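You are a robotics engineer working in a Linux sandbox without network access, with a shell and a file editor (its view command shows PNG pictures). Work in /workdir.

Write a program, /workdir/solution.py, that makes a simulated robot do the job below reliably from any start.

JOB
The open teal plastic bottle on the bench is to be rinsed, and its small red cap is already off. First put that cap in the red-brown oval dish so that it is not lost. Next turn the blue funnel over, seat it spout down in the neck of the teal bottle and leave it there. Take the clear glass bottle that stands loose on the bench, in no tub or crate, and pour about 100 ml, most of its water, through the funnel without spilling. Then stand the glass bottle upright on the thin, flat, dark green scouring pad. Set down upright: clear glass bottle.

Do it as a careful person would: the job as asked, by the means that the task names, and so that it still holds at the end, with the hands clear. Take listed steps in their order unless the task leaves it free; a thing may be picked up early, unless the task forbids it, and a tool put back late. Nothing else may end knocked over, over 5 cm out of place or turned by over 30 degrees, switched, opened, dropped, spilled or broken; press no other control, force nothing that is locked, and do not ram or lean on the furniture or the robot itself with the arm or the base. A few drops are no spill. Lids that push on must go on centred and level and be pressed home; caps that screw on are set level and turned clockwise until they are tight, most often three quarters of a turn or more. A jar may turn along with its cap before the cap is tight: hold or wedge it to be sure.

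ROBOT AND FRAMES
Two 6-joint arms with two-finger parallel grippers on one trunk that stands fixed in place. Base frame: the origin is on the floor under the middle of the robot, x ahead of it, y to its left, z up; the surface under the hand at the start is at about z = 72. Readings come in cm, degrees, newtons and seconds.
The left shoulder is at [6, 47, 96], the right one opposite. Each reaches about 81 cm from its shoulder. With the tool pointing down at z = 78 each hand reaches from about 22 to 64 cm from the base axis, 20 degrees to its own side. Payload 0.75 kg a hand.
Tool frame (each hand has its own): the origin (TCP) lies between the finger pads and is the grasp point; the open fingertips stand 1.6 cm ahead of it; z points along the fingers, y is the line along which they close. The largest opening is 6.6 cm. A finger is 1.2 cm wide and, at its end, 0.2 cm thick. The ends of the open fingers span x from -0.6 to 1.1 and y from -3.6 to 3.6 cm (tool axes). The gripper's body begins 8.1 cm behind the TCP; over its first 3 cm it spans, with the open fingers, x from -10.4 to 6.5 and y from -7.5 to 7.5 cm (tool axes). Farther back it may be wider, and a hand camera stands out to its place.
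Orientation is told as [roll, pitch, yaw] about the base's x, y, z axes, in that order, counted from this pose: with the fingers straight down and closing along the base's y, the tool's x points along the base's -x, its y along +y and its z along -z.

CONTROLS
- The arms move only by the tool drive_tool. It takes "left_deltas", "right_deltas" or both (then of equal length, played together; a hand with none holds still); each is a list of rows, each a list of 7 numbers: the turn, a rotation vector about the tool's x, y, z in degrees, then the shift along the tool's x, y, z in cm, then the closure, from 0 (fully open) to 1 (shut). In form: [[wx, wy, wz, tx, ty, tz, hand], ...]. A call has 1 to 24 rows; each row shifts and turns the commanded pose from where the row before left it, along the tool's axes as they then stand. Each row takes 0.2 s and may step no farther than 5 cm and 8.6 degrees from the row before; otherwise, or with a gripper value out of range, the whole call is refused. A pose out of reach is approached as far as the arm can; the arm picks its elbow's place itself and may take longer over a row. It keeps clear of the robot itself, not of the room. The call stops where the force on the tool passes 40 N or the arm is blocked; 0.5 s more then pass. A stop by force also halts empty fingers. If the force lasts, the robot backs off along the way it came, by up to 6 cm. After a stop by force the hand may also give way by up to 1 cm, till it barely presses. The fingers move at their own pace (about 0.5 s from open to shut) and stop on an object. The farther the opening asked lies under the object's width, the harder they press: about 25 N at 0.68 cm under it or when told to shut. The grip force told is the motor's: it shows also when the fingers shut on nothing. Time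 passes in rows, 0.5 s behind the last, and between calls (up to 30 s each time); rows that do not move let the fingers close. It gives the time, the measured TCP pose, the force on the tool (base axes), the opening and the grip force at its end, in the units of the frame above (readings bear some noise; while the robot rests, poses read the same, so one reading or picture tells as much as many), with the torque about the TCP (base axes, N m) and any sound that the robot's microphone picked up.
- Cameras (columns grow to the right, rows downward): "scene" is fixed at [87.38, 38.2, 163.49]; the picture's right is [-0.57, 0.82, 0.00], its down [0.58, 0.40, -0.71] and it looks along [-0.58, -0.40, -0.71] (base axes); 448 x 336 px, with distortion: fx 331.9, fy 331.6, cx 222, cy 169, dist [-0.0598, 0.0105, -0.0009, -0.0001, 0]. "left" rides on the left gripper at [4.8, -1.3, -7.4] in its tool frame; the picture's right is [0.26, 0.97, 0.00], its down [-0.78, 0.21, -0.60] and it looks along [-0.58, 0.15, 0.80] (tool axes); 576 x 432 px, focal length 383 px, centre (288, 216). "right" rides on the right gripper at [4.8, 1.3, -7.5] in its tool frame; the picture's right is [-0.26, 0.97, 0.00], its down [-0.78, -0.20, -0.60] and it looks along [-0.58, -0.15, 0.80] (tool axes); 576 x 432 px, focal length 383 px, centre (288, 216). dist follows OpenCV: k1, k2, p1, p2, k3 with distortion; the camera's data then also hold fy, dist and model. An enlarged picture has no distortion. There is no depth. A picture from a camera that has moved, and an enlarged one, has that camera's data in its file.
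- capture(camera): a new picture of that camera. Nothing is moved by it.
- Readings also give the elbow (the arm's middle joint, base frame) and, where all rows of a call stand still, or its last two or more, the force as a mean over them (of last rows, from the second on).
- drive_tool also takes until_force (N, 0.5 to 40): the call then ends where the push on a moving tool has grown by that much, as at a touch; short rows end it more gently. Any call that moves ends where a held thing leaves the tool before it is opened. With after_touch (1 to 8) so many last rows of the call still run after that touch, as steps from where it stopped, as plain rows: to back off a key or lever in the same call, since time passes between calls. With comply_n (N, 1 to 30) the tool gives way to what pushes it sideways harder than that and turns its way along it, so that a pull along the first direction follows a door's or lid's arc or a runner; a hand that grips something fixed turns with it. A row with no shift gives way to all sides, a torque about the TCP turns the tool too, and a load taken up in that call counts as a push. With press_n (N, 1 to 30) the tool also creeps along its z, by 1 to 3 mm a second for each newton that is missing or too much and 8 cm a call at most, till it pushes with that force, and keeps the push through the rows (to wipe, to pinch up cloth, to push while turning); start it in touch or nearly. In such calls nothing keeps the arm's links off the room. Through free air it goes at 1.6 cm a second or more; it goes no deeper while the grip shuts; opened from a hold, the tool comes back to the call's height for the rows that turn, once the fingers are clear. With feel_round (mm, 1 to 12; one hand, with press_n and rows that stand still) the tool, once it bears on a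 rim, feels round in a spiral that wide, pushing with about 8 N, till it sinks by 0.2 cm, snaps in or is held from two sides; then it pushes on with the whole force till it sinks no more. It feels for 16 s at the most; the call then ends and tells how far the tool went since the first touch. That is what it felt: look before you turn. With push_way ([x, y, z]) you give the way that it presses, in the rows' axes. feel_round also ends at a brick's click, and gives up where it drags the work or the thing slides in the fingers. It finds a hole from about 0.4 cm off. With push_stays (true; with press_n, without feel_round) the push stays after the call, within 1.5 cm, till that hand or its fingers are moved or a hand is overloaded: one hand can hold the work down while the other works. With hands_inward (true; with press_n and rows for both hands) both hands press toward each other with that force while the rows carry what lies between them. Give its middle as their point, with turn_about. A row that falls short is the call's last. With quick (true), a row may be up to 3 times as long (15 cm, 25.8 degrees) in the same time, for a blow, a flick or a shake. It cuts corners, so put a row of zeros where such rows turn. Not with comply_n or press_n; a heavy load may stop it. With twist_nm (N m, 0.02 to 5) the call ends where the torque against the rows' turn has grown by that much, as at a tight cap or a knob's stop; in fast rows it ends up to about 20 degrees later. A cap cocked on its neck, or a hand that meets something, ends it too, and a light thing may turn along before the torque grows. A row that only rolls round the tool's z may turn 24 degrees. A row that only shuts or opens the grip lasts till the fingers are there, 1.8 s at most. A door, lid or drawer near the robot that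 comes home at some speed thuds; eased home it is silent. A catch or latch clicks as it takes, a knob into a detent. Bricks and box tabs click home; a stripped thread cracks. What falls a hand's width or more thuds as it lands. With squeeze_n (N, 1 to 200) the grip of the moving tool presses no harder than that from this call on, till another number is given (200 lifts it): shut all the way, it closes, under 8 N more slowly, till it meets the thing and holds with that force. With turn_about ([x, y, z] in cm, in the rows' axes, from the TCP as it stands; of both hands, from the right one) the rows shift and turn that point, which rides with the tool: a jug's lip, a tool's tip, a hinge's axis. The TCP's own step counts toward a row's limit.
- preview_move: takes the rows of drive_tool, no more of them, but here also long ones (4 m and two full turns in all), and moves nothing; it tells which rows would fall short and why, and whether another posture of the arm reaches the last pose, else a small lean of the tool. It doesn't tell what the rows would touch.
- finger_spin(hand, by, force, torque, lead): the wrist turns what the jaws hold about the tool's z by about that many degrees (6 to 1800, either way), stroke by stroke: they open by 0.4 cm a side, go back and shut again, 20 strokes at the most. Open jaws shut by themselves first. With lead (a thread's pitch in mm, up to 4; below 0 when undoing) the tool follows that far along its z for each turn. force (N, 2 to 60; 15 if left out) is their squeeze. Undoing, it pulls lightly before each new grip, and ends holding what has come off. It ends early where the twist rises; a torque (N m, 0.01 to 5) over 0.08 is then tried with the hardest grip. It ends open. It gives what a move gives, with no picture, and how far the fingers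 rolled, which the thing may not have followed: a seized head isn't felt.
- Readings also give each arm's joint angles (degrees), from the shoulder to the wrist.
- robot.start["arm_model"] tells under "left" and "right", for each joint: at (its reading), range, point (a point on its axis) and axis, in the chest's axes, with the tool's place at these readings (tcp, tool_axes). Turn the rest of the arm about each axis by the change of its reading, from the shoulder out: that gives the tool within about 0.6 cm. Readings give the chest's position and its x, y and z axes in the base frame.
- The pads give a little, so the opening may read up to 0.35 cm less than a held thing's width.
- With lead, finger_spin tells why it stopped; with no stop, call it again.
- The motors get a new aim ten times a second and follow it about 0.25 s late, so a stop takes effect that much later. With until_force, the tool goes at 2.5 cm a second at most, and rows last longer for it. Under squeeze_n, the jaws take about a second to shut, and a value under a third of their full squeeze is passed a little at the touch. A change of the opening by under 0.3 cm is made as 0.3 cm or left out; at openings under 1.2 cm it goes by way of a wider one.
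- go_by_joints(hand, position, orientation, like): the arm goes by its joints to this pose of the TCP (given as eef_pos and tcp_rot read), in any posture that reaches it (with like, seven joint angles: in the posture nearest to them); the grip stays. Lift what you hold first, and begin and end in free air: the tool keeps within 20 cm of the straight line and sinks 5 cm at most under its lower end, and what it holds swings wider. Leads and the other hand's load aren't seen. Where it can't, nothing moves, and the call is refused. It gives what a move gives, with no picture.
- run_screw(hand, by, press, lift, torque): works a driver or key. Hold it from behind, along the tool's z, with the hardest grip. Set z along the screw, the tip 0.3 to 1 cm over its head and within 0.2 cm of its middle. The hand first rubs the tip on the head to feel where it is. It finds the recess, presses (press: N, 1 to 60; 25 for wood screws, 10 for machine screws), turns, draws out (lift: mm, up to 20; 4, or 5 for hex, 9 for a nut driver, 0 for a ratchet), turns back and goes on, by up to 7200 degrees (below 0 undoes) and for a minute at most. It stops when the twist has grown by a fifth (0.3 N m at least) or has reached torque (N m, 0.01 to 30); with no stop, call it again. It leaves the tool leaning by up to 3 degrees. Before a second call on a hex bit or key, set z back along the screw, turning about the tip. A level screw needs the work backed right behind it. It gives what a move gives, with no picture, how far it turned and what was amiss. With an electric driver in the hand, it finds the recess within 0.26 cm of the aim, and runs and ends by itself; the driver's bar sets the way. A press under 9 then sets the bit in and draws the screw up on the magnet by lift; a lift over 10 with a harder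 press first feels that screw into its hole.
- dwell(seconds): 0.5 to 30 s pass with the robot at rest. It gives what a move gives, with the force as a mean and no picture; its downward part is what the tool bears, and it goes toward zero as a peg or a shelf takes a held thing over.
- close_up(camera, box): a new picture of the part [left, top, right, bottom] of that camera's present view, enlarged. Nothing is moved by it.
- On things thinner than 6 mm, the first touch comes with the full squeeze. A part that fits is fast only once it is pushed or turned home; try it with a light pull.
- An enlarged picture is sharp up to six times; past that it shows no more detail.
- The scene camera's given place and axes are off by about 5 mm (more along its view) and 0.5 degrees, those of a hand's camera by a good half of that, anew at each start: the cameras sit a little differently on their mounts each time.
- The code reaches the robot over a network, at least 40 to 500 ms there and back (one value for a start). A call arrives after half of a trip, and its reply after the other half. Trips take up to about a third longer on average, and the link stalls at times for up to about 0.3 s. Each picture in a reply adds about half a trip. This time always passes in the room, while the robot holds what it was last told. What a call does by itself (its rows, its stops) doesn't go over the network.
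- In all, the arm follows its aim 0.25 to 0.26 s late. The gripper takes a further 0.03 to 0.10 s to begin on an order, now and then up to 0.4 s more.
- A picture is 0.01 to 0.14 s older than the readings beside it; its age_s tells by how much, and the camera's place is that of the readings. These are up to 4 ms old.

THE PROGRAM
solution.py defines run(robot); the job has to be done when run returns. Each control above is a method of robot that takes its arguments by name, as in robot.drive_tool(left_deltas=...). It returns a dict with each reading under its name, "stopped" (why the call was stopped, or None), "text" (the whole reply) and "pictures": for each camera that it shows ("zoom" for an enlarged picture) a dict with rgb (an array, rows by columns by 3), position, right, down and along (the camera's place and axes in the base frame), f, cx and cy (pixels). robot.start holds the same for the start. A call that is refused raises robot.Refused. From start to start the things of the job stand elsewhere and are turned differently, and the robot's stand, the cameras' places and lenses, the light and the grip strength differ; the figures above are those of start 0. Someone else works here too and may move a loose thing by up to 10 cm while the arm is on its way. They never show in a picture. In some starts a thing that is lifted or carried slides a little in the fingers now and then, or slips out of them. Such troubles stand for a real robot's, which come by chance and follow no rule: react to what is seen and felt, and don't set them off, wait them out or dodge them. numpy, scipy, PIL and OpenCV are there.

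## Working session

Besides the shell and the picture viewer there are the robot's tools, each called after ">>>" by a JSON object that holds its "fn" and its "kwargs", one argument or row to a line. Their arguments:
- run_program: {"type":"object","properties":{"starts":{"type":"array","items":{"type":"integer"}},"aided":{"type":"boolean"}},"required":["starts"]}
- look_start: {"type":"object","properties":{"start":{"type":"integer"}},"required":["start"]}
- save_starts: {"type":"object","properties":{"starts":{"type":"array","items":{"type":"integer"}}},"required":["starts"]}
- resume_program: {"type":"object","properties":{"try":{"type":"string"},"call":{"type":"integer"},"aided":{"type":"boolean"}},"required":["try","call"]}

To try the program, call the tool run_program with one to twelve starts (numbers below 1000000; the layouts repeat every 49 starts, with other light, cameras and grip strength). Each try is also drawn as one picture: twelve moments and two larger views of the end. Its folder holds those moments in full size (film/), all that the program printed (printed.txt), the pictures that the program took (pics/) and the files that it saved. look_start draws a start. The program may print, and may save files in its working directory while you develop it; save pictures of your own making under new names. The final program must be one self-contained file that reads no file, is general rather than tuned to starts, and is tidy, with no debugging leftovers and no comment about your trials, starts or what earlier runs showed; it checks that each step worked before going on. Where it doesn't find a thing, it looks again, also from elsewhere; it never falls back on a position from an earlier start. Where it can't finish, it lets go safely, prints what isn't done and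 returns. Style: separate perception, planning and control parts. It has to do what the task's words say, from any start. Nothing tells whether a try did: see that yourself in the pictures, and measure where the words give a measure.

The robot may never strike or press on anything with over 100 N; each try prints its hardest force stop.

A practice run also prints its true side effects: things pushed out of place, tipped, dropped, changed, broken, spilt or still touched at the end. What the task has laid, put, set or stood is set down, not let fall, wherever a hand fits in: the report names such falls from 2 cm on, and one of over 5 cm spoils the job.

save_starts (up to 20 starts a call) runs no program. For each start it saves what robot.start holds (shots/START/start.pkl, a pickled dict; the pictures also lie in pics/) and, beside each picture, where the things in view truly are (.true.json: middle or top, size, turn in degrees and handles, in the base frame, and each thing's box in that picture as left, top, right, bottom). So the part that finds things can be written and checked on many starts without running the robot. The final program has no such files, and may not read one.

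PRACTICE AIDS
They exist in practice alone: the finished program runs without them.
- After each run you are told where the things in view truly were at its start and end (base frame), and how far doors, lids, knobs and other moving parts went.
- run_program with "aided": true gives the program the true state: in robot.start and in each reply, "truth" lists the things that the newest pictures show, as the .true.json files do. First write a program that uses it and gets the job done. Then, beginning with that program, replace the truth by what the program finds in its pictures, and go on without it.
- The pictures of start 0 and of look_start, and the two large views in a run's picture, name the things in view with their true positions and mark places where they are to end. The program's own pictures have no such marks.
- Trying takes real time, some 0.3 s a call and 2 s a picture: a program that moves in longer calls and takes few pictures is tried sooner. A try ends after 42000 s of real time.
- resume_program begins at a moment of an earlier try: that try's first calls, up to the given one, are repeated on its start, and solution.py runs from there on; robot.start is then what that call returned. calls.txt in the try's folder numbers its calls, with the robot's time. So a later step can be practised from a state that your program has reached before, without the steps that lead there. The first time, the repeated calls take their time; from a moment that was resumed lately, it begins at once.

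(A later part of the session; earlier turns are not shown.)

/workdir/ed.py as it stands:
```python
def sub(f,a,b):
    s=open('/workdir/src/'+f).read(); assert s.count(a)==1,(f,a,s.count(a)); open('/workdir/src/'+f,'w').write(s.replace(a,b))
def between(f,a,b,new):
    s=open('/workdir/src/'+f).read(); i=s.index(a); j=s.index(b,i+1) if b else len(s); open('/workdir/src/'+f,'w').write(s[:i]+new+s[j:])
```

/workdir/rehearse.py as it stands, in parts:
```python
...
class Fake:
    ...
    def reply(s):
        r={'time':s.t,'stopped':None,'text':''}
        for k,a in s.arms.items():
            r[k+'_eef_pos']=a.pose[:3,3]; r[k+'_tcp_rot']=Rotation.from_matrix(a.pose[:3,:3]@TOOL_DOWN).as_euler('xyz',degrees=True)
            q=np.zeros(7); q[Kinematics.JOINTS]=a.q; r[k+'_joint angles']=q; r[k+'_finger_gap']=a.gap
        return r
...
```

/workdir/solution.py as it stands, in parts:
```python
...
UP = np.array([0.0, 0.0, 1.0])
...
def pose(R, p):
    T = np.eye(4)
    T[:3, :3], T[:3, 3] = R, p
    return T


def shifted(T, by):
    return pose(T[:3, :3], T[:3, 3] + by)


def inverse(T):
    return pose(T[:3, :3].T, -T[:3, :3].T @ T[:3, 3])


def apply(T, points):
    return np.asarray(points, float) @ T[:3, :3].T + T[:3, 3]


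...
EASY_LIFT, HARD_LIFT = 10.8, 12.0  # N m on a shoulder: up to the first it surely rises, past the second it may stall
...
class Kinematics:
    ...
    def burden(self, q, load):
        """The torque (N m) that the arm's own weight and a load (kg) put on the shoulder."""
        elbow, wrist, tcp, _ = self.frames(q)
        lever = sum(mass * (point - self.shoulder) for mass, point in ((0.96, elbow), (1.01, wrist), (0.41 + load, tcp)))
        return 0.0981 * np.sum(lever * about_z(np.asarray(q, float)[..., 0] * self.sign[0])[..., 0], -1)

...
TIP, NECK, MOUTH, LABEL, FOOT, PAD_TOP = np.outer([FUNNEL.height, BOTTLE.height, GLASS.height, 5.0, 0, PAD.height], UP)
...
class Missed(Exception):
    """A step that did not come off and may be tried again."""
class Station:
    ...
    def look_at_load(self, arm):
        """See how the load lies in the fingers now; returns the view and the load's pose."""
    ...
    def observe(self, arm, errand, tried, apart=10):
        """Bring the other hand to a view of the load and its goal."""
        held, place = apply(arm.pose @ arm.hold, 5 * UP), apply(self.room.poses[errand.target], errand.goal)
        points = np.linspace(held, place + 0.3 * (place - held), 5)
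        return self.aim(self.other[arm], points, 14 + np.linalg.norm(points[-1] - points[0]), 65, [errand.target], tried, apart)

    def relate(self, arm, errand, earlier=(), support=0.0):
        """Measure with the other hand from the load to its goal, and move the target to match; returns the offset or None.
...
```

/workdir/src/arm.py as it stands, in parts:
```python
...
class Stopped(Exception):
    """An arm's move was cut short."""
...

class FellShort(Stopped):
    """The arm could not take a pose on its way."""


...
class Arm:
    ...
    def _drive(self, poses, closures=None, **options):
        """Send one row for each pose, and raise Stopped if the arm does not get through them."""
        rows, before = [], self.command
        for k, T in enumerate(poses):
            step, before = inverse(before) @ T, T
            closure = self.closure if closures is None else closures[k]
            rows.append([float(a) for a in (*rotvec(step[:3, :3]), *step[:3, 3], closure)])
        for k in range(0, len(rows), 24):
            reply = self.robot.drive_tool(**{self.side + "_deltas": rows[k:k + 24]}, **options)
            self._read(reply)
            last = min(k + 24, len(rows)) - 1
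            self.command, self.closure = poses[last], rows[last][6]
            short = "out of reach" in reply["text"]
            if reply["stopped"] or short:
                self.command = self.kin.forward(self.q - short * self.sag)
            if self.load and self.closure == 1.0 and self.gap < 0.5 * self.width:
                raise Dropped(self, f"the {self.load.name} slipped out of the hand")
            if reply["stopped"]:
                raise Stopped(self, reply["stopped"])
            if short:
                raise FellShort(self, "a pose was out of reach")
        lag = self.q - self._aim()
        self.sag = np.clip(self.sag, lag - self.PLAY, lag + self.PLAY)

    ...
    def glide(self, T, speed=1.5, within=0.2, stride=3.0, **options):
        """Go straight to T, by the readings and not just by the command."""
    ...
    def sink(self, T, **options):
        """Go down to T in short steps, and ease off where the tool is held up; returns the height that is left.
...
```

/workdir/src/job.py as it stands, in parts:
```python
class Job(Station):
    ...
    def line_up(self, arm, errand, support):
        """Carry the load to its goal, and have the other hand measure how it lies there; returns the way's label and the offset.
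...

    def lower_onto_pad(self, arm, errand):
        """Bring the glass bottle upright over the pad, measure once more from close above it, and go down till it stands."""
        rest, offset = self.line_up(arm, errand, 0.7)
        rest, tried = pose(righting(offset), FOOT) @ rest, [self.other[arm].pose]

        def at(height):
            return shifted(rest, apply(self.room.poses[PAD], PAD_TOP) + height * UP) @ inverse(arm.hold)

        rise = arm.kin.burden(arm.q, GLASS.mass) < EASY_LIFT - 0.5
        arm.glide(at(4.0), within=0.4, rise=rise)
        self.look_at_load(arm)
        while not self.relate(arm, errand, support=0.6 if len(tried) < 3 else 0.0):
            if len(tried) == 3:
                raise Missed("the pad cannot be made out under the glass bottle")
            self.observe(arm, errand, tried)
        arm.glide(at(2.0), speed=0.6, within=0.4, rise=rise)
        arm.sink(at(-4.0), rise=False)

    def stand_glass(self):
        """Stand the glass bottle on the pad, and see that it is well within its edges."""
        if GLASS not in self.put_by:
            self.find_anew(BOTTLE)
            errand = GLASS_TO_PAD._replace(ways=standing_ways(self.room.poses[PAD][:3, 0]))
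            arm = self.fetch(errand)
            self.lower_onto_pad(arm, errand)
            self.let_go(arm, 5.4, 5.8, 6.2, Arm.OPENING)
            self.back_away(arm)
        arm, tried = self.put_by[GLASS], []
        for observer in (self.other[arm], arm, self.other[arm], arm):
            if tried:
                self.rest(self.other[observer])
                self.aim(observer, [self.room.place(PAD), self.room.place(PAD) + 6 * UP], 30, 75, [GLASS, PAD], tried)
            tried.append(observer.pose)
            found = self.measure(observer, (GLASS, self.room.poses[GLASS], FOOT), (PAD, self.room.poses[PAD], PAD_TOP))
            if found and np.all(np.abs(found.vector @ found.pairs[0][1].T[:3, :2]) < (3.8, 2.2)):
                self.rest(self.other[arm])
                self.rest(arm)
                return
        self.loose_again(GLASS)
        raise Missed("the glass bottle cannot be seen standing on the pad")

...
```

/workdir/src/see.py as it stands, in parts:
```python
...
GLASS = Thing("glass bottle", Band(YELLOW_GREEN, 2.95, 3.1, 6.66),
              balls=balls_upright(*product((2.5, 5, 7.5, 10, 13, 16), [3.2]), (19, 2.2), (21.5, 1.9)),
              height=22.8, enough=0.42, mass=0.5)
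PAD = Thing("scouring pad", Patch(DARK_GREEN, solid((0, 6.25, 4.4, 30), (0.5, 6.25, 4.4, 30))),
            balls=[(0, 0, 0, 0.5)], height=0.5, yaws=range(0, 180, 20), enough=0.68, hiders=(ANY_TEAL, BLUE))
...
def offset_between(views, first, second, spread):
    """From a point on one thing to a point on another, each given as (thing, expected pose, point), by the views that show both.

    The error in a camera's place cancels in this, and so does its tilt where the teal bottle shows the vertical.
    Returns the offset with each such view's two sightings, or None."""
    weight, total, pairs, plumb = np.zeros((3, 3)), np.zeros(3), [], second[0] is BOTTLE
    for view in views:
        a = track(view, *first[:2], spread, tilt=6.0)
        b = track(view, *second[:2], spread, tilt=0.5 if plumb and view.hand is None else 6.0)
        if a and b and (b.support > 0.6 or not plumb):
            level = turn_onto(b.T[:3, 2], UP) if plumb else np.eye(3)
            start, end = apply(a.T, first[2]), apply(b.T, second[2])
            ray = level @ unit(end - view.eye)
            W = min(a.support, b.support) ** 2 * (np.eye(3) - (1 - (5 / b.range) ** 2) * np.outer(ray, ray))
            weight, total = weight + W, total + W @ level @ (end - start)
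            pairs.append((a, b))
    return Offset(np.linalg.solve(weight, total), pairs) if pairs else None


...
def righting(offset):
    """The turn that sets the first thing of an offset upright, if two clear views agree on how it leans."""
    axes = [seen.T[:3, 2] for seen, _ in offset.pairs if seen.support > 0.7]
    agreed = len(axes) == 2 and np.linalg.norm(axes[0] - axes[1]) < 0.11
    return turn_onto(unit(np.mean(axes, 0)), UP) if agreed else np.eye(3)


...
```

```bash
cd /workdir && cat src/hook.py build.sh reh.sh ed.py; ls runs | tail -12; ls old
```

```text
# ---- development hook (not in the final program)
import pickle as _pk, time as _tm
np.set_printoptions(precision=2, suppress=True, linewidth=200)
_LOG = []; _VIEWS = []; _ROBOT = [None]; _NAMES = {CAP: 'lid', DISH: 'soap dish', FUNNEL: 'funnel', BOTTLE: 'thick bleach bottle', GLASS: 'dirty bottle', PAD: 'scouring pad'}
_out = open('trace.txt', 'w')
_print = print
def print(*a):
    _print(*a, file=_out, flush=True)
    if str(a[0])[:1] not in ' [' and not str(a[0]).startswith(('SOUND', 'STOP')): _print(' '.join(map(str, a))[:90])
class _Spy:
    def __init__(s, r): s.r = r; s.start = r.start; s.Refused = r.Refused; s.n = 0; s.t = 0; s.truth = r.start.get('truth')
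    def __getattr__(s, name):
        def call(**k):
            rep = getattr(s.r, name)(**k); s.n += 1; s.t = rep.get('time', s.t); s.text = rep.get('text', '')
            if name == 'drive_tool':
                d = 'left' if 'left_deltas' in k else 'right'; _LOG.append((s.n, d, rep[d + '_joint angles'], rep[d + '_ft_force'], rep[d + '_ft_torque'], rep['stopped'], len(k[d + '_deltas']), rep[d + '_finger_gap']))
            if rep.get('truth'): s.truth = rep['truth']
            if rep.get('stopped'): print('STOP', s.n, rep['stopped'][:75], *[(k, rep[k + '_eef_pos'], rep[k + '_ft_force'], rep[k + '_joint angles']) for k in ('left', 'right') if k + ' hand' in rep['stopped']])
            if 'sound' in rep and rep['sound']: print('SOUND', s.n, rep['sound'])
            return rep
        return call
_vinit = View.__init__
def _init(self, picture, hand=None, screens=()):
    _vinit(self, picture, hand, screens); self.id = len(_VIEWS); r = _ROBOT[0]
    _VIEWS.append(dict(pic={k: (cv2.imencode('.png', np.ascontiguousarray(v, np.uint8))[1] if k == 'rgb' else v) for k, v in picture.items()}, cam=hand.side if hand else 'scene', screens=list(screens), call=r.n, truth=r.truth,
                       T=hand.pose.copy() if hand else None, gap=hand.gap if hand else None, hold=hand.hold if hand else None, seen=[]))
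View.__init__ = _init
def _wrap(f):
    def g(view, thing, *a, **k):
        s = f(view, thing, *a, **k); V = _VIEWS[view.id]
        V['seen'].append((f.__name__, thing.name, None if s is None else s.T, None if s is None else s.support, a[0] if f.__name__ == 'track' else None))
        if s is not None:
            err = ''
            for t in V['truth'] or []:
                if t['name'] == _NAMES.get(thing) and f.__name__ == 'spot': err = f"err {s.T[:2, 3] - np.array(t['centre'][:2]) + (about_z(t['yaw'])[:2, 0] if thing is FUNNEL else 0)}"
            print(f"  v{view.id} c{V['call']} {V['cam']} {f.__name__} {thing.name}: {s.T[:3, 3]} ax {s.T[:3, 2]} sup {s.support:.2f} vis {s.in_view:.2f} {err}")
        elif f.__name__ == 'track': print(f"  v{view.id} c{V['call']} {V['cam']} track {thing.name}: NONE")
        return s
    return g
spot = _wrap(spot); track = _wrap(track)
_tih = slide_seen
def slide_seen(view, thing, T, gap):
    s = _tih(view, thing, T, gap); V = _VIEWS[view.id]; V['seen'].append(('hand', thing.name, None if s is None else T @ pose(np.eye(3), -s * UP), 1, T))
    print(f"  v{view.id} c{V['call']} in hand {thing.name}: height {view.hand.grip_height:.2f} slide", s if s is None else round(s, 2), 'gap', view.hand.gap); return s
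_rw = water_surface
def water_surface(view, T, *a):
    r = _rw(view, T, *a); print(f'  WATER v{view.id} tilt {lean(T):.1f}', r and f'V {water_volume(*r):.1f} misread {np.degrees(np.arccos(r[0][2])) - lean(T):.1f}'); return r
_rt = righting
def righting(offset):
    R = _rt(offset); print('  RIGHTING', np.round(rotvec(R), 1)); return R
_cid = cap_in_dish
def cap_in_dish(view, dish):
    s = _cid(view, dish); print('  cap in dish', s and (apply(inverse(dish), s.T[:3, 3]), round(s.support, 2))); return s
_ob = offset_between
def offset_between(views, a, b, spread):
    r = _ob(views, a, b, spread); print('  OFFSET', a[0].name, '->', b[0].name, r and r[0], 'expected', apply(*b[1:]) - apply(*a[1:])); return r
_tip = Job.tip
def _tp(job, yaw, tilt, *a, **k):
    _tip(job, yaw, tilt, *a, **k)
    if tilt > 85 or tilt == 0: print('  PROBE', 'peak' if tilt else 'upright', f'true tilt {lean(job.right.pose @ job.right.hold) + job.gauge.misread:.1f} left {job.water_left or 0:.1f} wanted {job.water_wanted or 0:.1f} misread {job.gauge.misread:.1f} bias {job.gauge.bias:.2f}')
Job.tip = _tp
_sink = Arm.sink
def _sk(self, T, **k):
    n = len(_LOG); r = _sink(self, T, **k)
    print(f'  SINK left {r:.2f}', 'foot z %.1f' % (self.pose @ self.hold)[2, 3], 'z/Fz', *['%.1f/%.0f' % (self.kin.forward(np.array(e[2])[Kinematics.JOINTS])[2, 3], e[3][2]) for e in _LOG[n:]]); return r
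Arm.sink = _sk
def _trace(cls, name):
    f = getattr(cls, name)
    def g(self, *a, **k):
        r = _ROBOT[0]; print(f'[{r.t:.0f}s c{r.n}] {name}', *[getattr(x, 'side', getattr(getattr(x, 'thing', x), 'name', '')) for x in a]); return f(self, *a, **k)
    setattr(cls, name, g)
for _n in ('survey', 'hunt', 'inspect', 'pick', 'close_in', 'let_go', 'cap_into_dish', 'seat_funnel', 'pour', 'stand_glass', 'line_up', 'recover', 'set_down','hand_over','find_anew'):
    if hasattr(Job, _n): _trace(Job, _n)
_choose = Planner.choose; _DEPTH = [0]
def _ch(self, options, skip=(), *a, **k):
    t = _tm.process_time(); _DEPTH[0] += 1; p = _choose(self, options, skip, *a, **k); _DEPTH[0] -= 1
    if not _DEPTH[0]: print('  plan', self.arm.side, *(p and (f'{p.cost:.1f}', np.round(p.path[-1]), np.round(self.gaps(p.path[-1], skip), 1)) or [None]), f'{_tm.process_time() - t:.1f}s')
    return p
Planner.choose = _ch
_st = Station.seen_again
def _still(self, thing, *a):
    r = _st(self, thing, *a); print('  still there', r, a[1:]); return r
Station.seen_again = _still
_fol = Arm.follow
def _follow(self, path, speed=3.0, **k):
    q0 = self.q.copy()
    try: _fol(self, path, speed, **k)
    finally:
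        if np.abs(self.q - path[-1]).max() > 12: print('  OFFPATH', self.side, np.round(q0), '->', np.round(path).tolist(), 'got', np.round(self.q), 'off', np.round(distance(self.pose, self.command), 1), _ROBOT[0].text[:300].replace('\n', ' | '))
Arm.follow = _follow
_run = run; _JOB = []
_jinit = Job.__init__
def _ji(self, robot): _JOB.append(self); _jinit(self, robot)
Job.__init__ = _ji
def run(robot):
    _ROBOT[0] = _Spy(robot)
    try:
        _run(_ROBOT[0]); job = _JOB[0]
        if job.water_left is not None and job.right.load is None and job.left.load is None:
            T = job.room.poses[GLASS]
            for a in (job.right, job.left):
                if job.aim(a, [apply(T, 2 * UP)], 18, 60, [], []):
                    v = job.hand_view(a); _VIEWS[v.id].update(tag='end', glass=T); job.rest(a); break
    finally:
        _pk.dump(dict(views=_VIEWS, free=_JOB[0].room.free, extra=_LOG), open('views.pkl', 'wb')); _out.close()
#!/bin/sh
cd /workdir; cat src/kin.py src/cam.py > solution.py
for f in see water plan ways arm look job $*; do printf '\n\n' >> solution.py; cat src/$f.py >> solution.py; done
python -m py_compile solution.py
#!/bin/sh
cd /workdir; export OMP_NUM_THREADS=1
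python rehearse.py 0:25 $* > tmp/r0.txt 2>&1 & python rehearse.py 25:49 $* > tmp/r1.txt 2>&1; wait; cat tmp/r0.txt tmp/r1.txt | cut -c1-260
def sub(f,a,b):
    s=open('/workdir/src/'+f).read(); assert s.count(a)==1,(f,a,s.count(a)); open('/workdir/src/'+f,'w').write(s.replace(a,b))
def between(f,a,b,new):
    s=open('/workdir/src/'+f).read(); i=s.index(a); j=s.index(b,i+1) if b else len(s); open('/workdir/src/'+f,'w').write(s[:i]+new+s[j:])
048_start330
048_start331
048_start332
048_start333
048_start334
048_start353
049_start323
049_start331
049_start332
049_start335
049_start383
049_start402
src_v1
src_v2
v10
v11
v12
v4
v5
v6
v7
v8
v9
```

```bash
cd /workdir && grep -n -E "STOP|SINK|^\[|Trying|stopped" runs/049_start323/trace.txt | cut -c1-260 | tail -60; grep -h SINK runs/04[6-9]_*/trace.txt | awk '{print $3}' | sort -n | tr '\n' ' '
```

```text
81:[148s c67] pick left funnel
82:[148s c67] inspect left funnel
86:STOP 71 stopped in row 7 (left hand): the arm was blocked (forearm on something out ('left', [39.51, 40.75, 83.34], [5.3, 0.3, -8.3], [-25.0, 39.8, 0.0, 136.1, -85.2, -83.9, 4.2])
87:The left arm stopped: stopped in row 7 (left hand): the arm was blocked (forearm on something outside); the commanded pose is now the measured one.
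88:[163s c71] recover 
94:[171s c77] seat_funnel
100:[183s c79] pick left funnel
101:[183s c79] inspect left funnel
105:[196s c82] close_in left funnel   
107:[198s c85] find_anew funnel
113:[198s c86] inspect left funnel
120:[213s c89] close_in left funnel   
128:[242s c113] line_up left funnel 
160:  SINK left 0.25 foot z 108.5 z/Fz 100.9/5 100.2/5 99.4/5
165:[280s c135] let_go left         
172:[304s c145] pour
173:[304s c145] find_anew teal bottle
179:[310s c147] pick right glass bottle
180:[310s c147] inspect right glass bottle
185:[324s c150] close_in right glass bottle   
192:[350s c170] line_up right glass bottle 
232:[458s c232] stand_glass
233:[458s c232] find_anew teal bottle
240:[463s c235] line_up right glass bottle 
256:STOP 248 stopped in row 6 (right hand): the force on the tool passed its limit at 40 ('right', [62.56, -4.27, 85.01], [2.2, 0.7, -0.9], [24.5, 68.3, 0.0, 40.8, 79.3, 51.6, -100.3])
257:The right arm stopped: stopped in row 6 (right hand): the force on the tool passed its limit at 40 N (the readings are from after the stop); the commanded pose is now the measured one.
258:[488s c248] recover 
259:STOP 249 stopped in row 5 (right hand): the force on the tool passed its limit at 40 ('right', [62.08, -4.46, 83.85], [4.1, 1.3, -3.1], [24.5, 68.4, 0.0, 42.4, 79.7, 51.9, -100.0])
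260:[489s c249] stand_glass
261:[489s c249] find_anew teal bottle
267:[495s c252] line_up right glass bottle 
269:STOP 253 stopped in row 4 (right hand): the force on the tool passed its limit at 40 ('right', [61.25, -5.71, 81.71], [-29.0, -12.4, 3.4], [23.8, 67.6, 0.0, 47.2, 80.0, 52.2, -102.4])
271:The right arm stopped: stopped in row 4 (right hand): the force on the tool passed its limit at 40 N (the readings are from after the stop); the commanded pose is now the measured one.
272:[497s c253] recover 
273:STOP 254 stopped in row 6 (right hand): the force on the tool passed its limit at 40 ('right', [61.02, -5.62, 81.52], [-22.7, -10.1, 2.4], [23.9, 67.4, 0.0, 48.4, 81.5, 51.9, -103.0])
274:[499s c254] stand_glass
275:[499s c254] find_anew teal bottle
281:[499s c256] line_up right glass bottle 
283:STOP 257 stopped in row 7 (right hand): the force on the tool passed its limit at 40 ('right', [57.79, -8.89, 81.45], [-20.9, -9.6, 3.1], [22.1, 58.3, 0.0, 66.2, 83.5, 52.9, -109.7])
284:The right arm stopped: stopped in row 7 (right hand): the force on the tool passed its limit at 40 N (the readings are from after the stop); the commanded pose is now the measured one.
285:[503s c257] recover 
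286:STOP 258 stopped in row 7 (right hand): the force on the tool passed its limit at 40 ('right', [57.5, -8.9, 81.71], [-15.3, -6.5, 1.6], [22.2, 57.4, 0.0, 68.4, 86.7, 52.6, -113.3])
287:[505s c258] stand_glass
288:[505s c258] find_anew teal bottle
294:[505s c260] line_up right glass bottle 
296:STOP 261 stopped in row 7 (right hand): the force on the tool passed its limit at 40 ('right', [56.62, -13.37, 83.59], [-5.8, -2.5, -1.0], [16.4, 56.8, 0.0, 66.1, 77.8, 66.7, -111.2])
297:The right arm stopped: stopped in row 7 (right hand): the force on the tool passed its limit at 40 N (the readings are from after the stop); the commanded pose is now the measured one.
298:[509s c261] recover 
302:[513s c264] stand_glass
303:[513s c264] find_anew teal bottle
309:[513s c266] line_up right glass bottle 
325:STOP 280 stopped in row 1 (right hand): the force on the tool passed its limit at 40 ('right', [59.96, -6.74, 83.68], [-1.6, -1.2, -0.4], [21.8, 68.4, 0.0, 42.8, 77.0, 63.0, -104.7])
326:The right arm stopped: stopped in row 1 (right hand): the force on the tool passed its limit at 40 N (the readings are from after the stop); the commanded pose is now the measured one.
327:[536s c280] recover 
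328:STOP 281 stopped in row 5 (right hand): the force on the tool passed its limit at 40 ('right', [59.32, -6.91, 82.76], [3.8, 0.6, -2.0], [21.8, 68.5, 0.0, 44.1, 76.7, 63.7, -103.6])
329:[538s c281] stand_glass
330:[538s c281] find_anew teal bottle
335:[543s c284] line_up right glass bottle 
351:  SINK left 4.09 foot z 72.4 z/Fz 82.1/5 81.4/7 81.2/8 81.1/11 81.3/2
352:[575s c303] let_go right    
-0.21 -0.21 -0.18 -0.11 -0.10 -0.08 -0.08 -0.06 -0.06 -0.05 -0.02 -0.02 -0.01 -0.00 0.01 0.01 0.03 0.04 0.04 0.06 0.06 0.07 0.08 0.08 0.08 0.08 0.09 0.09 0.09 0.12 0.13 0.13 0.13 0.14 0.14 0.14 0.17 0.18 0.18 0.24 0.25 0.27 0.47 1.21 1.28 1.60 1.62 1.63 1.64 1.74 1.76 2.02 2.06 2.07 2.34 2.55 2.72 2.83 2.98 3.20 3.22 3.28 3.29 3.34 3.45 3.65 3.84 3.88 3.90 4.09 4.09 4.45 4.47 4.49 4.79 5.06 5.15 5.33 5.38 5.41 5.61 5.97 
```

```bash
cd /workdir && cat rehearse.py | head -150
```

```text
# offline kinematic rehearsal: rehearse.py LAYOUTS|all [v] [seed=N] [move] [err]
import pickle,sys,time,builtins
for _f in ('kin','cam','see','water','plan','ways','arm','look','job'): exec(compile(open(f'/workdir/src/{_f}.py').read(),_f,'exec'))
np.set_printoptions(precision=1,suppress=True,linewidth=170)
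def PROBE(*a): pass
LAY=pickle.load(open('tmp/lay2.pkl','rb'))
for s,n,p in ((21,'oval dish',(33,20)),(22,'scouring pad',(66,-13.6)),(27,'glass bottle',(30,-35)),(30,'glass bottle',(33,-30)),(41,'scouring pad',(56,-8.6)),(44,'funnel',(55,12)),(44,'glass bottle',(35,-35))): LAY[s].setdefault(n,pose(about_z(90.),[*p,72]))
for _a in sys.argv:
    if _a.startswith('put='): _s,_n,_x,_y=_a[4:].split(','); LAY[int(_s)][next(k for k in LAY[int(_s)] if k.startswith(_n))][:2,3]=float(_x),float(_y)
START=pickle.load(open('shots/0/start.pkl','rb'))
BLACK=np.zeros((432,576,3),np.uint8)
class Refused(Exception): pass
GRIPS={CAP:(2.55,3.5),FUNNEL:(8.7,1.5),GLASS:(7.8,5.3)}
class Fake:
    Refused=Refused
    def __init__(s,lay,rng,move):
        s.start=START; s.rng=rng; s.t=0; s.n=0
        s.world={t:lay[t.name].copy() for t in THINGS}
        class D: start=START
        s.arms={k:Arm(D,k) for k in ('left','right')}
        for a in s.arms.values(): a.command=a.pose.copy()
        pad=s.world[PAD][:2,3]
        taken=np.zeros(Room.CELLS.shape[:2],np.uint8); s.low=taken.copy()
        for poly,m in (([(6.5,91.9),(-17.2,100),(-27.4,66.6),(-3.7,58.5)],taken),([(-5,-35.5),(-14,-75),(20,-80),(25,-41)],taken),([(12,-26),(12,28),(50,28),(50,-26)],s.low)):
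            P=(np.array(poly)+pad-Room.CELLS[0,0,:2])/2; cv2.fillPoly(m,[np.round(P[:,::-1]).astype(np.int32)],1)
        s.taken=taken|s.low; s.room=Room(); s.room.set_clutter(taken); s.room.poses=s.world
        s.worst=np.full(5,99.); s.where=['']*5; s.short=0; s.lift=(0,''); s.seated=False; s.water=124.; s.skip=(); s.move=move; s.log=[]
    def reply(s):
        r={'time':s.t,'stopped':None,'text':''}
        for k,a in s.arms.items():
            r[k+'_eef_pos']=a.pose[:3,3]; r[k+'_tcp_rot']=Rotation.from_matrix(a.pose[:3,:3]@TOOL_DOWN).as_euler('xyz',degrees=True)
            q=np.zeros(7); q[Kinematics.JOINTS]=a.q; r[k+'_joint angles']=q; r[k+'_finger_gap']=a.gap
        return r
    def drive_tool(s,left_deltas=None,right_deltas=None,**o):
        k='left' if left_deltas else 'right'; a=s.arms[k]; b=s.arms['right' if left_deltas else 'left']; s.n+=1; qs=[]; stop=None; short=False
        for row in left_deltas or right_deltas:
            if np.linalg.norm(row[:3])>8.6 or np.linalg.norm(row[3:6])>5: raise Refused('row too long')
            a.command=a.command@pose(from_rotvec(row[:3]),row[3:6]); s.t+=0.2
            q=a.kin.nearest(a.command,a.q,margin=-1.0)
            if q is None: s.short+=1; a.command=a.pose.copy(); short=True; qs.append(a.q); break
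            if a.load and q[1]+Arm.PLAY[1]<a.q[1]-0.3:
                M=a.kin.burden(a.q,a.load.mass-(124-s.water)/1000*(a.load is GLASS))
                if M>s.lift[0]: s.lift=(M,k[0]+':'+STEP[0])
            qn=np.clip(a.q,q-Arm.PLAY,q+Arm.PLAY); Tn=a.kin.forward(qn)
            if not (a.load and (Tn@a.hold)[2,3]<71.7 and Tn[2,3]<a.pose[2,3]): a.q,a.pose=qn,Tn
            want=6.6*(1-row[6])
            if a.load is None and row[6]==1.0:
                for t,(h,w) in GRIPS.items():
                    if np.linalg.norm(apply(s.world[t],h*UP)-a.pose[:3,3])<1.9: a.load,a.hold,a.width=t,inverse(a.pose)@s.world[t],w
            if a.load:
                s.world[a.load]=a.pose@a.hold
                if a.load is GLASS and lean(s.world[GLASS])>85:
                    up=s.world[GLASS][2,:3]; s.water=min(s.water,max(water_volume(up,up@OUTFLOW)+5,s.water-4))
                if want>a.width+0.2:
                    T=s.world[a.load]
                    if a.load is FUNNEL and T[2,2]<0: s.seated=True; s.world[FUNNEL]=s.world[BOTTLE]@SEAT
                    else: s.world[a.load]=pose(np.eye(3),[*T[:2,3],72.4])
                    s.log.append((k,a.load.name)); a.load=None
            a.gap=a.width if a.load else want; qs.append(a.q)
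        tcp=a.pose[:3,3]
        skip=[t for t,(h,w) in GRIPS.items() if min(np.linalg.norm(apply(s.world[t],h*UP)-a.kin.forward(q)[:3,3]) for q in qs)<8]
        if a.load is CAP or CAP in skip and distance(s.world[CAP],s.world[DISH])[0]<4: skip.append(DISH)
        if (a.load is FUNNEL or FUNNEL in skip) and s.world[FUNNEL][2,2]<-0.9: skip.append(BOTTLE)
        g=Planner(a,b,s.room).gaps(np.array(qs),skip+[PAD])
        for i in range(5):
            if g[i]<s.worst[i]: s.worst[i]=g[i]; s.where[i]=f'{k[0]}:{STEP[0]}'
        s.t+=0.5
        if s.move and s.n>=s.move[1] and all(x.load is not s.move[0] for x in s.arms.values()) and not (s.seated and s.move[0] is FUNNEL):
            t=s.move[0]; s.move=None
            for _ in range(200):
                d=about_z(s.rng.uniform(0,360))[:,0]*s.rng.uniform(4,10); T=shifted(s.world[t],d); B=moved_balls(T,t.balls); O=s.room.balls([t]+([FUNNEL] if t is BOTTLE and s.seated else []))
                A=[arm_balls(x,x.q[None]) for x in s.arms.values()]; O=np.vstack([O]+[np.c_[c[0],r] for c,r in A])
                if (cdist(B[:,:3],O[:,:3])-O[:,3]-B[:,3:]).min()>2 and T[0,3]>23 and T[0,3]<s.world[PAD][0,3]+2 and s.room.clutter_gap(T[None,:3,3]).min()>12:
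                    s.world[t]=T
                    if t is BOTTLE and s.seated: s.world[FUNNEL]=T@SEAT
                    if t is DISH and distance(s.world[CAP],shifted(T,-d))[0]<4: s.world[CAP]=shifted(s.world[CAP],d)
                    s.log.append(('moved',t.name,s.n,d[:2].round(1).tolist())); break
        r=s.reply(); r['stopped']=stop; r['text']='out of reach'*short; return r
    def capture(s,camera):
        if camera=='scene': return {'pictures':{'scene':START['pictures']['scene']}}
        a=s.arms[camera]; F=a.pose@a.mount
        return {'pictures':{camera:dict(rgb=BLACK,position=F[:3,3],right=F[:3,0],down=F[:3,1],along=F[:3,2],f=383,cx=288,cy=216)}}
    def close_up(s,camera,box): return {'pictures':{'zoom':START['pictures']['scene']}}
    def sight(s,view,thing):
        T=s.world[thing]; P=thing.patch.outline(T,view.eye,40)[0]
        balls=s.room.balls([thing,PAD]+([DISH] if thing is CAP else []))
        for a in s.arms.values():
            if view.hand is None or a.side!=view.hand.side: c,r=arm_balls(a,a.q[None],False); balls=np.vstack([balls,np.c_[c[0],r*0.8]])
        ways=P-view.eye; al=np.clip((balls[:,:3]-view.eye)@ways.T/np.sum(ways**2,1),0,0.97)
        hid=np.any(np.linalg.norm(view.eye+al[...,None]*ways-balls[:,None,:3],axis=-1)<balls[:,3:]*0.9,0); sh=view.shows(P)
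        return Sighting(shifted(T,s.rng.normal(0,0.05,3)),view,0.95*np.sum(sh&~hid)/max(sh.sum(),1),sh.mean())
R=[None]; STEP=['']
def spot(view,thing,places):
    a=R[0].sight(view,thing)
    return a if a.support>0.65 and a.in_view>0.55 and a.T[2,3]<74 and np.linalg.norm(places-a.T[:3,3],axis=1).min()<2 and (view.hand or R[0].rng.random()<0.7) else None
def track(view,thing,T,spread,turns=None,tilt=4.0):
    a=R[0].sight(view,thing)
    return a if a.support>0.5 and a.in_view>0.12 and distance(a.T,T)[0]<1.5*spread and (view.hand or R[0].rng.random()<0.5) else None
def slide_seen(view,thing,T,gap): return 0.0
def cap_in_dish(view,dish):
    a=R[0].sight(view,CAP); return a if a.in_view>0.8 and distance(a.T,dish)[0]<4 else None
def find_clutter(views,cells,poses): return R[0].taken|(cells[...,0]>max(T[0,3] for T in poses.values())+10)
Gauge.calibrate=lambda s,*a: 124.
Gauge.read=lambda s,*a: R[0].water
VERB='v' in sys.argv
def _trace(cls,name):
    f=getattr(cls,name)
    def g(self,*a,**k):
        old=STEP[0]; STEP[0]=name+''.join('/'+getattr(x,'thing',x).name.split()[0] for x in a if isinstance(x,(Thing,Errand)))
        if VERB: builtins.print(f'[{R[0].t:.0f}s c{R[0].n}]',name,*[getattr(x,'side',getattr(x,'name','')) for x in a])
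        try: return f(self,*a,**k)
        finally: STEP[0]=old
    setattr(cls,name,g)
for _n in ('survey','hunt','inspect','pick','close_in','cap_into_dish','seat_funnel','pour','stand_glass','line_up','recover','set_down','hand_over','rest','back_away','tip'):
    if _n!='tip' or not VERB: _trace(Job,_n)
_choose=Planner.choose; DEPTH=[0]
def _ch(self,options,skip=(),*a,**k):
    DEPTH[0]+=1; p=_choose(self,options,skip,*a,**k); DEPTH[0]-=1
    if VERB and (not DEPTH[0] or 'vv' in sys.argv): builtins.print('  '*DEPTH[0],' plan',self.arm.side,*(p and (round(float(p.cost),1),np.round(p.path[-1]),np.round(self.gaps(p.path[-1],skip),1)) or [None]))
    return p
Planner.choose=_ch
COSTS=[]
def _log(name):
    f=getattr(Planner,name)
    def g(self,e):
        p=f(self,e)
        if not DEPTH[0]: COSTS.append((name[5]+self.arm.side[0]+e.target.name[:2],p.cost if p else 99))
        return p
    setattr(Planner,name,g)
_log('plan_pick'); _log('plan_carry')
MSG=[]
def print(*a):
    MSG.append(' '.join(map(str,a)))
    if VERB: builtins.print(*a)
if __name__=='__main__':
  seed=next((int(a[5:]) for a in sys.argv if a.startswith('seed=')),0); bad=0
  for s in (range(49) if sys.argv[1]=='all' else range(*map(int,sys.argv[1].split(':'))) if ':' in sys.argv[1] else map(int,sys.argv[1].split(','))):
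    rng=np.random.default_rng(s+1000*seed); MSG.clear(); COSTS.clear(); t0=time.time()
    mv=None
    if 'move' in sys.argv:
        th=[CAP,DISH,FUNNEL,BOTTLE,GLASS,PAD][rng.integers(6)]; mv=(th,int(rng.uniform(*{CAP:(3,12),DISH:(3,25),FUNNEL:(3,45),BOTTLE:(3,62),GLASS:(3,100),PAD:(3,170)}[th])))
    r=R[0]=Fake(LAY[s],rng,mv); run(r)
    ok=MSG[-1]=='The job is done.'; bad+=not ok
    notes=[m for m in MSG[:-1] if not m.startswith('About')]
    tight=[f'{n} {g:.1f} {w}' for n,g,w,lim in zip(('things','arm','bench','stand','clutter'),r.worst,r.where,(1.0,2,-1,0.5,2)) if g<lim and (w!='r:tip' or g<0)]
    if r.lift[0]>11.2: tight.append('LIFT %.1f %s'%r.lift)
    if 'costs' in sys.argv: builtins.print(s,*[f'{k} {v:.0f}' for k,v in dict(COSTS).items()])
    if not ok or notes or tight or r.short or 'q' not in sys.argv:
        builtins.print(f"{s:2d} {'ok ' if ok else 'BAD'} {r.t:.0f}s {''.join(l[0][0] for l in r.log)} {'short %d'%r.short if r.short else ''}",'; '.join(tight),*notes[:3],*[l for l in r.log if l[0]=='moved'],f'({time.time()-t0:.0f})',flush=True)
  builtins.print('bad',bad)
```

```bash
cd /workdir && cat > tmp/e13.py <<'EOF'
from ed import *
sub('arm.py','''class FellShort(Stopped):''','''class Blocked(Stopped):
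    """The robot ended the move on a force or an obstacle."""


class FellShort(Stopped):''')
sub('arm.py','raise Stopped(self, reply["stopped"])','raise Blocked(self, reply["stopped"])')
between('job.py','    def lower_onto_pad','    def stand_glass','''    def lower_onto_pad(self, arm, errand):
        """Bring the glass bottle upright over the pad, measure once more from close above it, and go down till it stands.

        In a stretched arm, friction alone may set off the stop on force, so such a stop does not count as a touch here."""
        rest, offset = self.line_up(arm, errand, 0.7)
        rest, tried = pose(righting(offset), FOOT) @ rest, [self.other[arm].pose]

        def at(height):
            return shifted(rest, apply(self.room.poses[PAD], PAD_TOP) + height * UP) @ inverse(arm.hold)

        rise = arm.kin.burden(arm.q, GLASS.mass) < EASY_LIFT - 0.5
        with suppress(Blocked):
            arm.glide(at(4.0), within=0.4, rise=rise)
        self.look_at_load(arm)
        while not self.relate(arm, errand, support=0.6 if len(tried) < 3 else 0.0):
            if len(tried) == 3:
                raise Missed("the pad cannot be made out under the glass bottle")
            self.observe(arm, errand, tried)
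        with suppress(Blocked):
            arm.glide(at(2.0), speed=0.6, within=0.4, rise=rise)
        for _ in range(4):
            with suppress(Blocked):
                arm.sink(at(-4.0), rise=False)
                return
        raise Missed("the glass bottle has not come down onto the pad")

''')
sub('see.py','if a and b and (b.support > 0.6 or not plumb):','if a and b and b.support > (0.6 if plumb else second[0].enough - 0.15):')
EOF
PYTHONPATH=. python tmp/e13.py && ./build.sh hook && awk 'length>130' solution.py | head -3 | cut -c1-60; ./reh.sh q
```

```text
_LOG = []; _VIEWS = []; _ROBOT = [None]; _NAMES = {CAP: 'lid
                d = 'left' if 'left_deltas' in k else 'right
            if rep.get('stopped'): print('STOP', s.n, rep['s
11 ok  354s llr  LIFT 12.3 r:tip (13)
13 ok  375s llr  LIFT 11.2 r:line_up/glass (15)
16 ok  357s llr  LIFT 11.3 r:tip (14)
bad 0
28 ok  391s llr  LIFT 11.6 r:line_up/glass (16)
29 ok  385s llr  things -0.4 r:back_away (14)
32 ok  369s llr  things 0.9 r:stand_glass (13)
40 ok  455s llrr  bench -1.0 l:set_down (19)
45 ok  390s llr  LIFT 11.6 r:tip (15)
bad 0
```

```bash
cd /workdir && mkdir -p old/v13 && cp src/{kin,cam,see,water,plan,ways,arm,look,job,hook}.py old/v13/; df -h /workdir | tail -1; du -sh runs
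```

```text
/dev/vda        252G  6.9G   75G   9% /
5.1G	runs
```

>>> {"fn": "run_program", "kwargs": {
  "starts": [432,372,336,337,338,339,340,341,342,343,344,345]
}}

```text
start 432: the program ran to its end; ended at 343 s after 192 calls; force stops 0; side effects: none; picture: runs/050_start432/film.png
truly, at the start (base frame, cm): 
truly, at the end (base frame, cm): 
Trying again: there is no way to take the funnel to the teal bottle.
Trying again: the funnel cannot be seen in the neck.
Giving up: the funnel cannot be found.
Not done: seat the funnel in the teal bottle; pour 100 ml through the funnel; stand the gl

start 372: the program ran to its end; ended at 476 s after 301 calls; force stops 8, the hardest at 40 N; side effects: none; picture: runs/050_start372/film.png
truly, at the start (base frame, cm): lid middle [32.0, 15.0, 73.4], turned -90.0 degrees; soap dish middle [24.3, 38.8, 73.5], turned -81.0 degrees; funnel middle [57.6, 22.7, 78.2], turned 26.0 degrees; thick bleach bottle middle [50.0, -5.8, 85.1], turned -113.0 degrees; dirty bottle middle [44.2, -26.5, 83.4], turned 173.0 degrees; scouring pad middle [61.1, -3.6, 72.3], its own corners [[57.5, 3.5, 72.3], [55.7, -8.8, 72.3], [64.4, -10.7, 72.5], [66.1, 1.7, 72.3]], 100% lying open; clean bottle middle [57.5, -51.6, 84.2], turned 9.0 degrees; clean bottle middle [59.6, -44.7, 84.2], turned 128.0 degrees
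truly, at the end (base frame, cm): 
About 98 ml are poured.
The right arm stopped: a pose is out of reach.
The right arm stopped: stopped in row 4 (right hand): the force on the tool passed its lim
The right arm stopped: stopped in row 6 (right hand): the force on the tool passed its lim
The right arm stopped: stopped in row 5 (right hand): the force on the tool passed its lim
The right arm stopped: stopped in row 4 (right hand): the force on the tool passed its lim
The job is done.

start 336: the program ran to its end; ended at 482 s after 307 calls; force stops 0; side effects: none; picture: runs/050_start336/film.png
truly, at the start (base frame, cm): 
truly, at the end (base frame, cm): 
Trying again: the dish is not where it was.
Trying again: the funnel has slid in the fingers.
About 98 ml are poured.
The job is done.

start 337: the program ran to its end; ended at 253 s after 148 calls; force stops 0; side effects: bleach bottle tipped; bleach bottle was pushed out of place; bleach bottle is still touched; picture: runs/050_start337/film.png
truly, at the start (base frame, cm): 
truly, at the end (base frame, cm): 
Giving up: the funnel cannot be lined up with the teal bottle.
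Not done: seat the funnel in the teal bottle; pour 100 ml through the funnel; stand the gl

start 338: the program ran to its end; ended at 420 s after 242 calls; force stops 0; side effects: none; picture: runs/050_start338/film.png
truly, at the start (base frame, cm): 
truly, at the end (base frame, cm): 
About 98 ml are poured.
The job is done.

start 339: the program ran to its end; ended at 512 s after 319 calls; force stops 0; side effects: none; picture: runs/050_start339/film.png
truly, at the start (base frame, cm): 
truly, at the end (base frame, cm): 
About 99 ml are poured.
Trying again: the glass bottle cannot be seen standing on the pad.
The job is done.

start 340: the program ran to its end; ended at 470 s after 259 calls; force stops 0; side effects: none; picture: runs/050_start340/film.png
truly, at the start (base frame, cm): 
truly, at the end (base frame, cm): 
About 97 ml are poured.
The job is done.

start 341: the program ran to its end; ended at 565 s after 284 calls; force stops 0; side effects: none; picture: runs/050_start341/film.png
truly, at the start (base frame, cm): 
truly, at the end (base frame, cm): 
The left arm stopped: the funnel slipped out of the hand.
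About 99 ml are poured.
The job is done.

start 342: the program ran to its end; ended at 441 s after 244 calls; force stops 0; side effects: none; picture: runs/050_start342/film.png
truly, at the start (base frame, cm): 
truly, at the end (base frame, cm): 
About 98 ml are poured.
The job is done.

start 343: the program ran to its end; ended at 381 s after 235 calls; force stops 0; side effects: none; picture: runs/050_start343/film.png
truly, at the start (base frame, cm): 
truly, at the end (base frame, cm): 
About 99 ml are poured.
The job is done.

start 344: the program ran to its end; ended at 602 s after 335 calls; force stops 0; side effects: none; picture: runs/050_start344/film.png
truly, at the start (base frame, cm): 
truly, at the end (base frame, cm): 
Trying again: the glass bottle has slid in the fingers.
About 98 ml are poured.
The job is done.

start 345: the program ran to its end; ended at 481 s after 258 calls; force stops 0; side effects: none; picture: runs/050_start345/film.png
truly, at the start (base frame, cm): 
truly, at the end (base frame, cm): 
About 102 ml are poured.
The job is done.
```

```bash
cd /workdir; cat runs/050_start337/trace.txt | cut -c1-200 | sed -n 60,220p
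```

```text
  v18 c59 right track funnel: [46.21 10.51 72.53] ax [0. 0. 1.] sup 0.77 vis 0.38 
  v19 c62 right track funnel: [46.19 10.6  72.44] ax [0.01 0.   1.  ] sup 0.86 vis 0.41 
  v20 c65 right track funnel: [46.07 10.54 72.28] ax [0.01 0.01 1.  ] sup 0.87 vis 0.43 
  v21 c67 right track funnel: [46.1  10.64 72.24] ax [0.01 0.02 1.  ] sup 0.92 vis 0.45 
  v22 c78 in hand funnel: height 8.71 slide -0.11 gap 1.66
  plan right 1.9 [   3.   20.  109.  -66.  -77. -133.] [ 7.3 46.  22.9 29.8 13.5] 0.1s
[130s c78] line_up right funnel 
  plan right 1.9 [   3.   20.  109.  -66.  -77. -133.] [ 7.3 46.  22.9 29.8 13.5] 0.1s
  v23 c82 in hand funnel: height 8.60 slide 0.01 gap 1.66
  plan left 2.9 [58. 23. 72.  3. 31. -3.] [20.5 16.9 34.2 28.9 21.2] 0.1s
  v24 c85 left track funnel: [ 54.67 -26.77 114.67] ax [-0.03 -0.03 -1.  ] sup 0.78 vis 1.00 
  v24 c85 left track teal bottle: NONE
  v25 c86 scene track funnel: [ 53.8  -26.42 115.62] ax [-0.02 -0.05 -1.  ] sup 0.77 vis 0.94 
  v25 c86 scene track teal bottle: NONE
  OFFSET funnel -> teal bottle None expected [ 0.02 -0.11 -7.34]
[150s c86] find_anew teal bottle left
  v27 c88 scene spot glass bottle: [ 41.08 -28.93  71.92] ax [0. 0. 1.] sup 0.57 vis 1.00 
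  v27 c88 scene spot oval dish: [25.89 20.83 72.09] ax [0. 0. 1.] sup 0.83 vis 1.00 
  v27 c88 scene spot scouring pad: [ 61.76 -14.09  72.3 ] ax [0. 0. 1.] sup 0.98 vis 1.00 
  plan left 0.9 [  0. -11.  78.   0. 112.   0.] [45.7 46.  44.5 37.3  8.5] 0.0s
  plan right 1.5 [   3.   20.  109.  -66.  -77. -133.] [ 6.2 46.  22.9 29.8 13.5] 0.1s
  v28 c90 in hand funnel: height 8.61 slide -0.36 gap 1.66
  plan left 5.3 [60.  0. 99.  0. 26. -0.] [32.2 27.9 36.3 27.9 21.3] 0.1s
  v29 c92 left track funnel: [ 54.87 -26.91 114.13] ax [-0.03 -0.03 -1.  ] sup 0.84 vis 1.00 
  v29 c92 left track teal bottle: NONE
  v30 c93 scene track funnel: [ 54.23 -26.07 116.01] ax [-0.04 -0.05 -1.  ] sup 0.88 vis 0.92 
  v30 c93 scene track teal bottle: NONE
  OFFSET funnel -> teal bottle None expected [ 0.02 -0.11 -6.98]
[162s c93] find_anew teal bottle left
  v32 c95 scene spot glass bottle: [ 41.13 -28.95  71.92] ax [0. 0. 1.] sup 0.54 vis 1.00 
  v32 c95 scene spot oval dish: [25.93 20.79 72.12] ax [0. 0. 1.] sup 0.84 vis 1.00 
  v32 c95 scene spot scouring pad: [ 61.73 -14.09  72.3 ] ax [0. 0. 1.] sup 0.94 vis 1.00 
  plan left 0.9 [  0. -11.  78.   0. 112.   0.] [45.7 46.  44.5 37.3  8.5] 0.0s
  plan right 1.1 [   3.   19.  108.  -66.  -77. -133.] [ 6.4 46.  23.2 30.  13.5] 0.2s
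  v33 c97 in hand funnel: height 8.25 slide -0.14 gap 1.66
  plan left 5.7 [61.  4. 63. -1. 73.  1.] [41.9 32.3 48.4 38.5 21.5] 0.1s
  v34 c99 left track funnel: [ 54.49 -27.12 113.39] ax [-0.03 -0.03 -1.  ] sup 0.90 vis 1.00 
  v34 c99 left track teal bottle: NONE
  v35 c100 scene track funnel: [ 53.88 -26.49 115.42] ax [-0.03 -0.05 -1.  ] sup 0.78 vis 0.93 
  v35 c100 scene track teal bottle: NONE
  OFFSET funnel -> teal bottle None expected [ 0.02 -0.11 -6.84]
[174s c100] find_anew teal bottle left
  v37 c102 scene spot glass bottle: [ 41.12 -28.94  71.94] ax [0. 0. 1.] sup 0.52 vis 1.00 
  v37 c102 scene spot oval dish: [25.88 20.84 72.08] ax [0. 0. 1.] sup 0.84 vis 1.00 
  v37 c102 scene spot scouring pad: [ 61.74 -14.11  72.29] ax [0. 0. 1.] sup 0.96 vis 1.00 
  plan left 0.7 [  0. -11.  78.   0. 112.   0.] [45.7 46.  44.5 37.3  8.5] 0.0s
  plan right 1.0 [   3.   19.  108.  -66.  -77. -132.] [ 6.4 46.  23.4 30.  13.5] 0.2s
  v38 c104 in hand funnel: height 8.11 slide -0.09 gap 1.66
  plan left 5.7 [ 28.  26.  62.  51.  69. -72.] [33.7 27.7 36.2 33.6 13.7] 0.1s
  v39 c106 left track funnel: [ 53.15 -27.47 115.32] ax [-0.04 -0.04 -1.  ] sup 0.92 vis 1.00 
  v39 c106 left track teal bottle: NONE
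  v40 c107 scene track funnel: [ 54.01 -26.41 115.46] ax [-0.03 -0.05 -1.  ] sup 0.81 vis 0.93 
  v40 c107 scene track teal bottle: NONE
  OFFSET funnel -> teal bottle None expected [ 0.02 -0.11 -6.75]
[186s c107] find_anew teal bottle left
  v42 c109 scene spot glass bottle: [ 41.2  -28.93  71.91] ax [0. 0. 1.] sup 0.59 vis 1.00 
  v42 c109 scene spot scouring pad: [ 61.73 -14.11  72.27] ax [0. 0. 1.] sup 0.97 vis 1.00 
  plan left 1.3 [  0. -11.  78.   0. 112.   0.] [45.7 46.  44.5 37.3  8.5] 0.0s
  plan right 1.0 [   3.   19.  108.  -66.  -77. -132.] [ 6.4 46.  23.4 30.1 13.5] 0.2s
  v43 c111 in hand funnel: height 8.02 slide -0.04 gap 1.66
  plan left 6.7 [ 41.  11.  54.  21.  81. -31.] [42.7 32.2 48.3 37.4 18.6] 0.1s
  v44 c113 left track funnel: [ 53.73 -27.57 113.74] ax [-0.05 -0.03 -1.  ] sup 0.90 vis 1.00 
  v44 c113 left track teal bottle: NONE
  v45 c114 scene track funnel: [ 53.87 -26.62 115.12] ax [-0.03 -0.05 -1.  ] sup 0.81 vis 0.93 
  v45 c114 scene track teal bottle: NONE
  OFFSET funnel -> teal bottle None expected [ 0.02 -0.11 -6.72]
[197s c114] find_anew teal bottle left
  v47 c116 scene spot glass bottle: [ 41.16 -28.88  71.92] ax [0. 0. 1.] sup 0.54 vis 1.00 
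  v47 c116 scene spot oval dish: [25.91 20.83 72.1 ] ax [0. 0. 1.] sup 0.84 vis 1.00 
  v47 c116 scene spot scouring pad: [ 61.73 -14.08  72.28] ax [0. 0. 1.] sup 0.94 vis 1.00 
  plan left 0.9 [  0. -11.  78.   0. 112.   0.] [45.7 46.  44.5 37.3  8.5] 0.0s
  plan right 0.9 [   3.   19.  108.  -66.  -77. -132.] [ 6.4 46.  23.5 30.1 13.5] 0.2s
  v48 c118 in hand funnel: height 7.99 slide -0.04 gap 1.66
  plan left 7.2 [ 33.  -6. 103.  48.  47. -64.] [35.  35.4 37.7 31.7 18. ] 0.1s
  v49 c120 left track funnel: [ 53.55 -27.32 114.86] ax [-0.04 -0.06 -1.  ] sup 0.88 vis 1.00 
  v49 c120 left track teal bottle: NONE
  v50 c121 scene track funnel: [ 53.85 -26.64 115.08] ax [-0.03 -0.05 -1.  ] sup 0.79 vis 0.94 
  v50 c121 scene track teal bottle: NONE
  OFFSET funnel -> teal bottle None expected [ 0.02 -0.11 -6.68]
[208s c121] find_anew teal bottle left
  v52 c123 scene spot glass bottle: [ 41.12 -28.88  71.92] ax [0. 0. 1.] sup 0.52 vis 1.00 
  v52 c123 scene spot oval dish: [25.9  20.82 72.09] ax [ 0. -0.  1.] sup 0.85 vis 1.00 
  v52 c123 scene spot scouring pad: [ 61.75 -14.12  72.29] ax [0. 0. 1.] sup 0.96 vis 1.00 
Giving up: the funnel cannot be lined up with the teal bottle.
[208s c123] set_down right 
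  plan left 1.2 [  0. -11.  78.   0. 112.   0.] [45.7 46.  44.5 37.3  8.5] 0.0s
  v53 c125 in hand funnel: height 7.95 slide -0.04 gap 1.66
  plan right 11.7 [ 53.  50.  77. -14. -28.  12.] [11.2 41.4  8.2 17.1 20. ] 0.1s
  v54 c129 in hand funnel: height 7.91 slide 0.7 gap 1.63
  SINK left 4.28 foot z 72.3 z/Fz 88.5/4 87.6/6 87.0/7 86.3/7 85.2/8 84.5/8 83.7/7 83.0/8 82.1/9 81.6/9 81.1/11 80.9/10 80.9/15 80.9/2
[245s c143] let_go right    
Not done: seat the funnel in the teal bottle; pour 100 ml through the funnel; stand the glass bottle on the pad.
```

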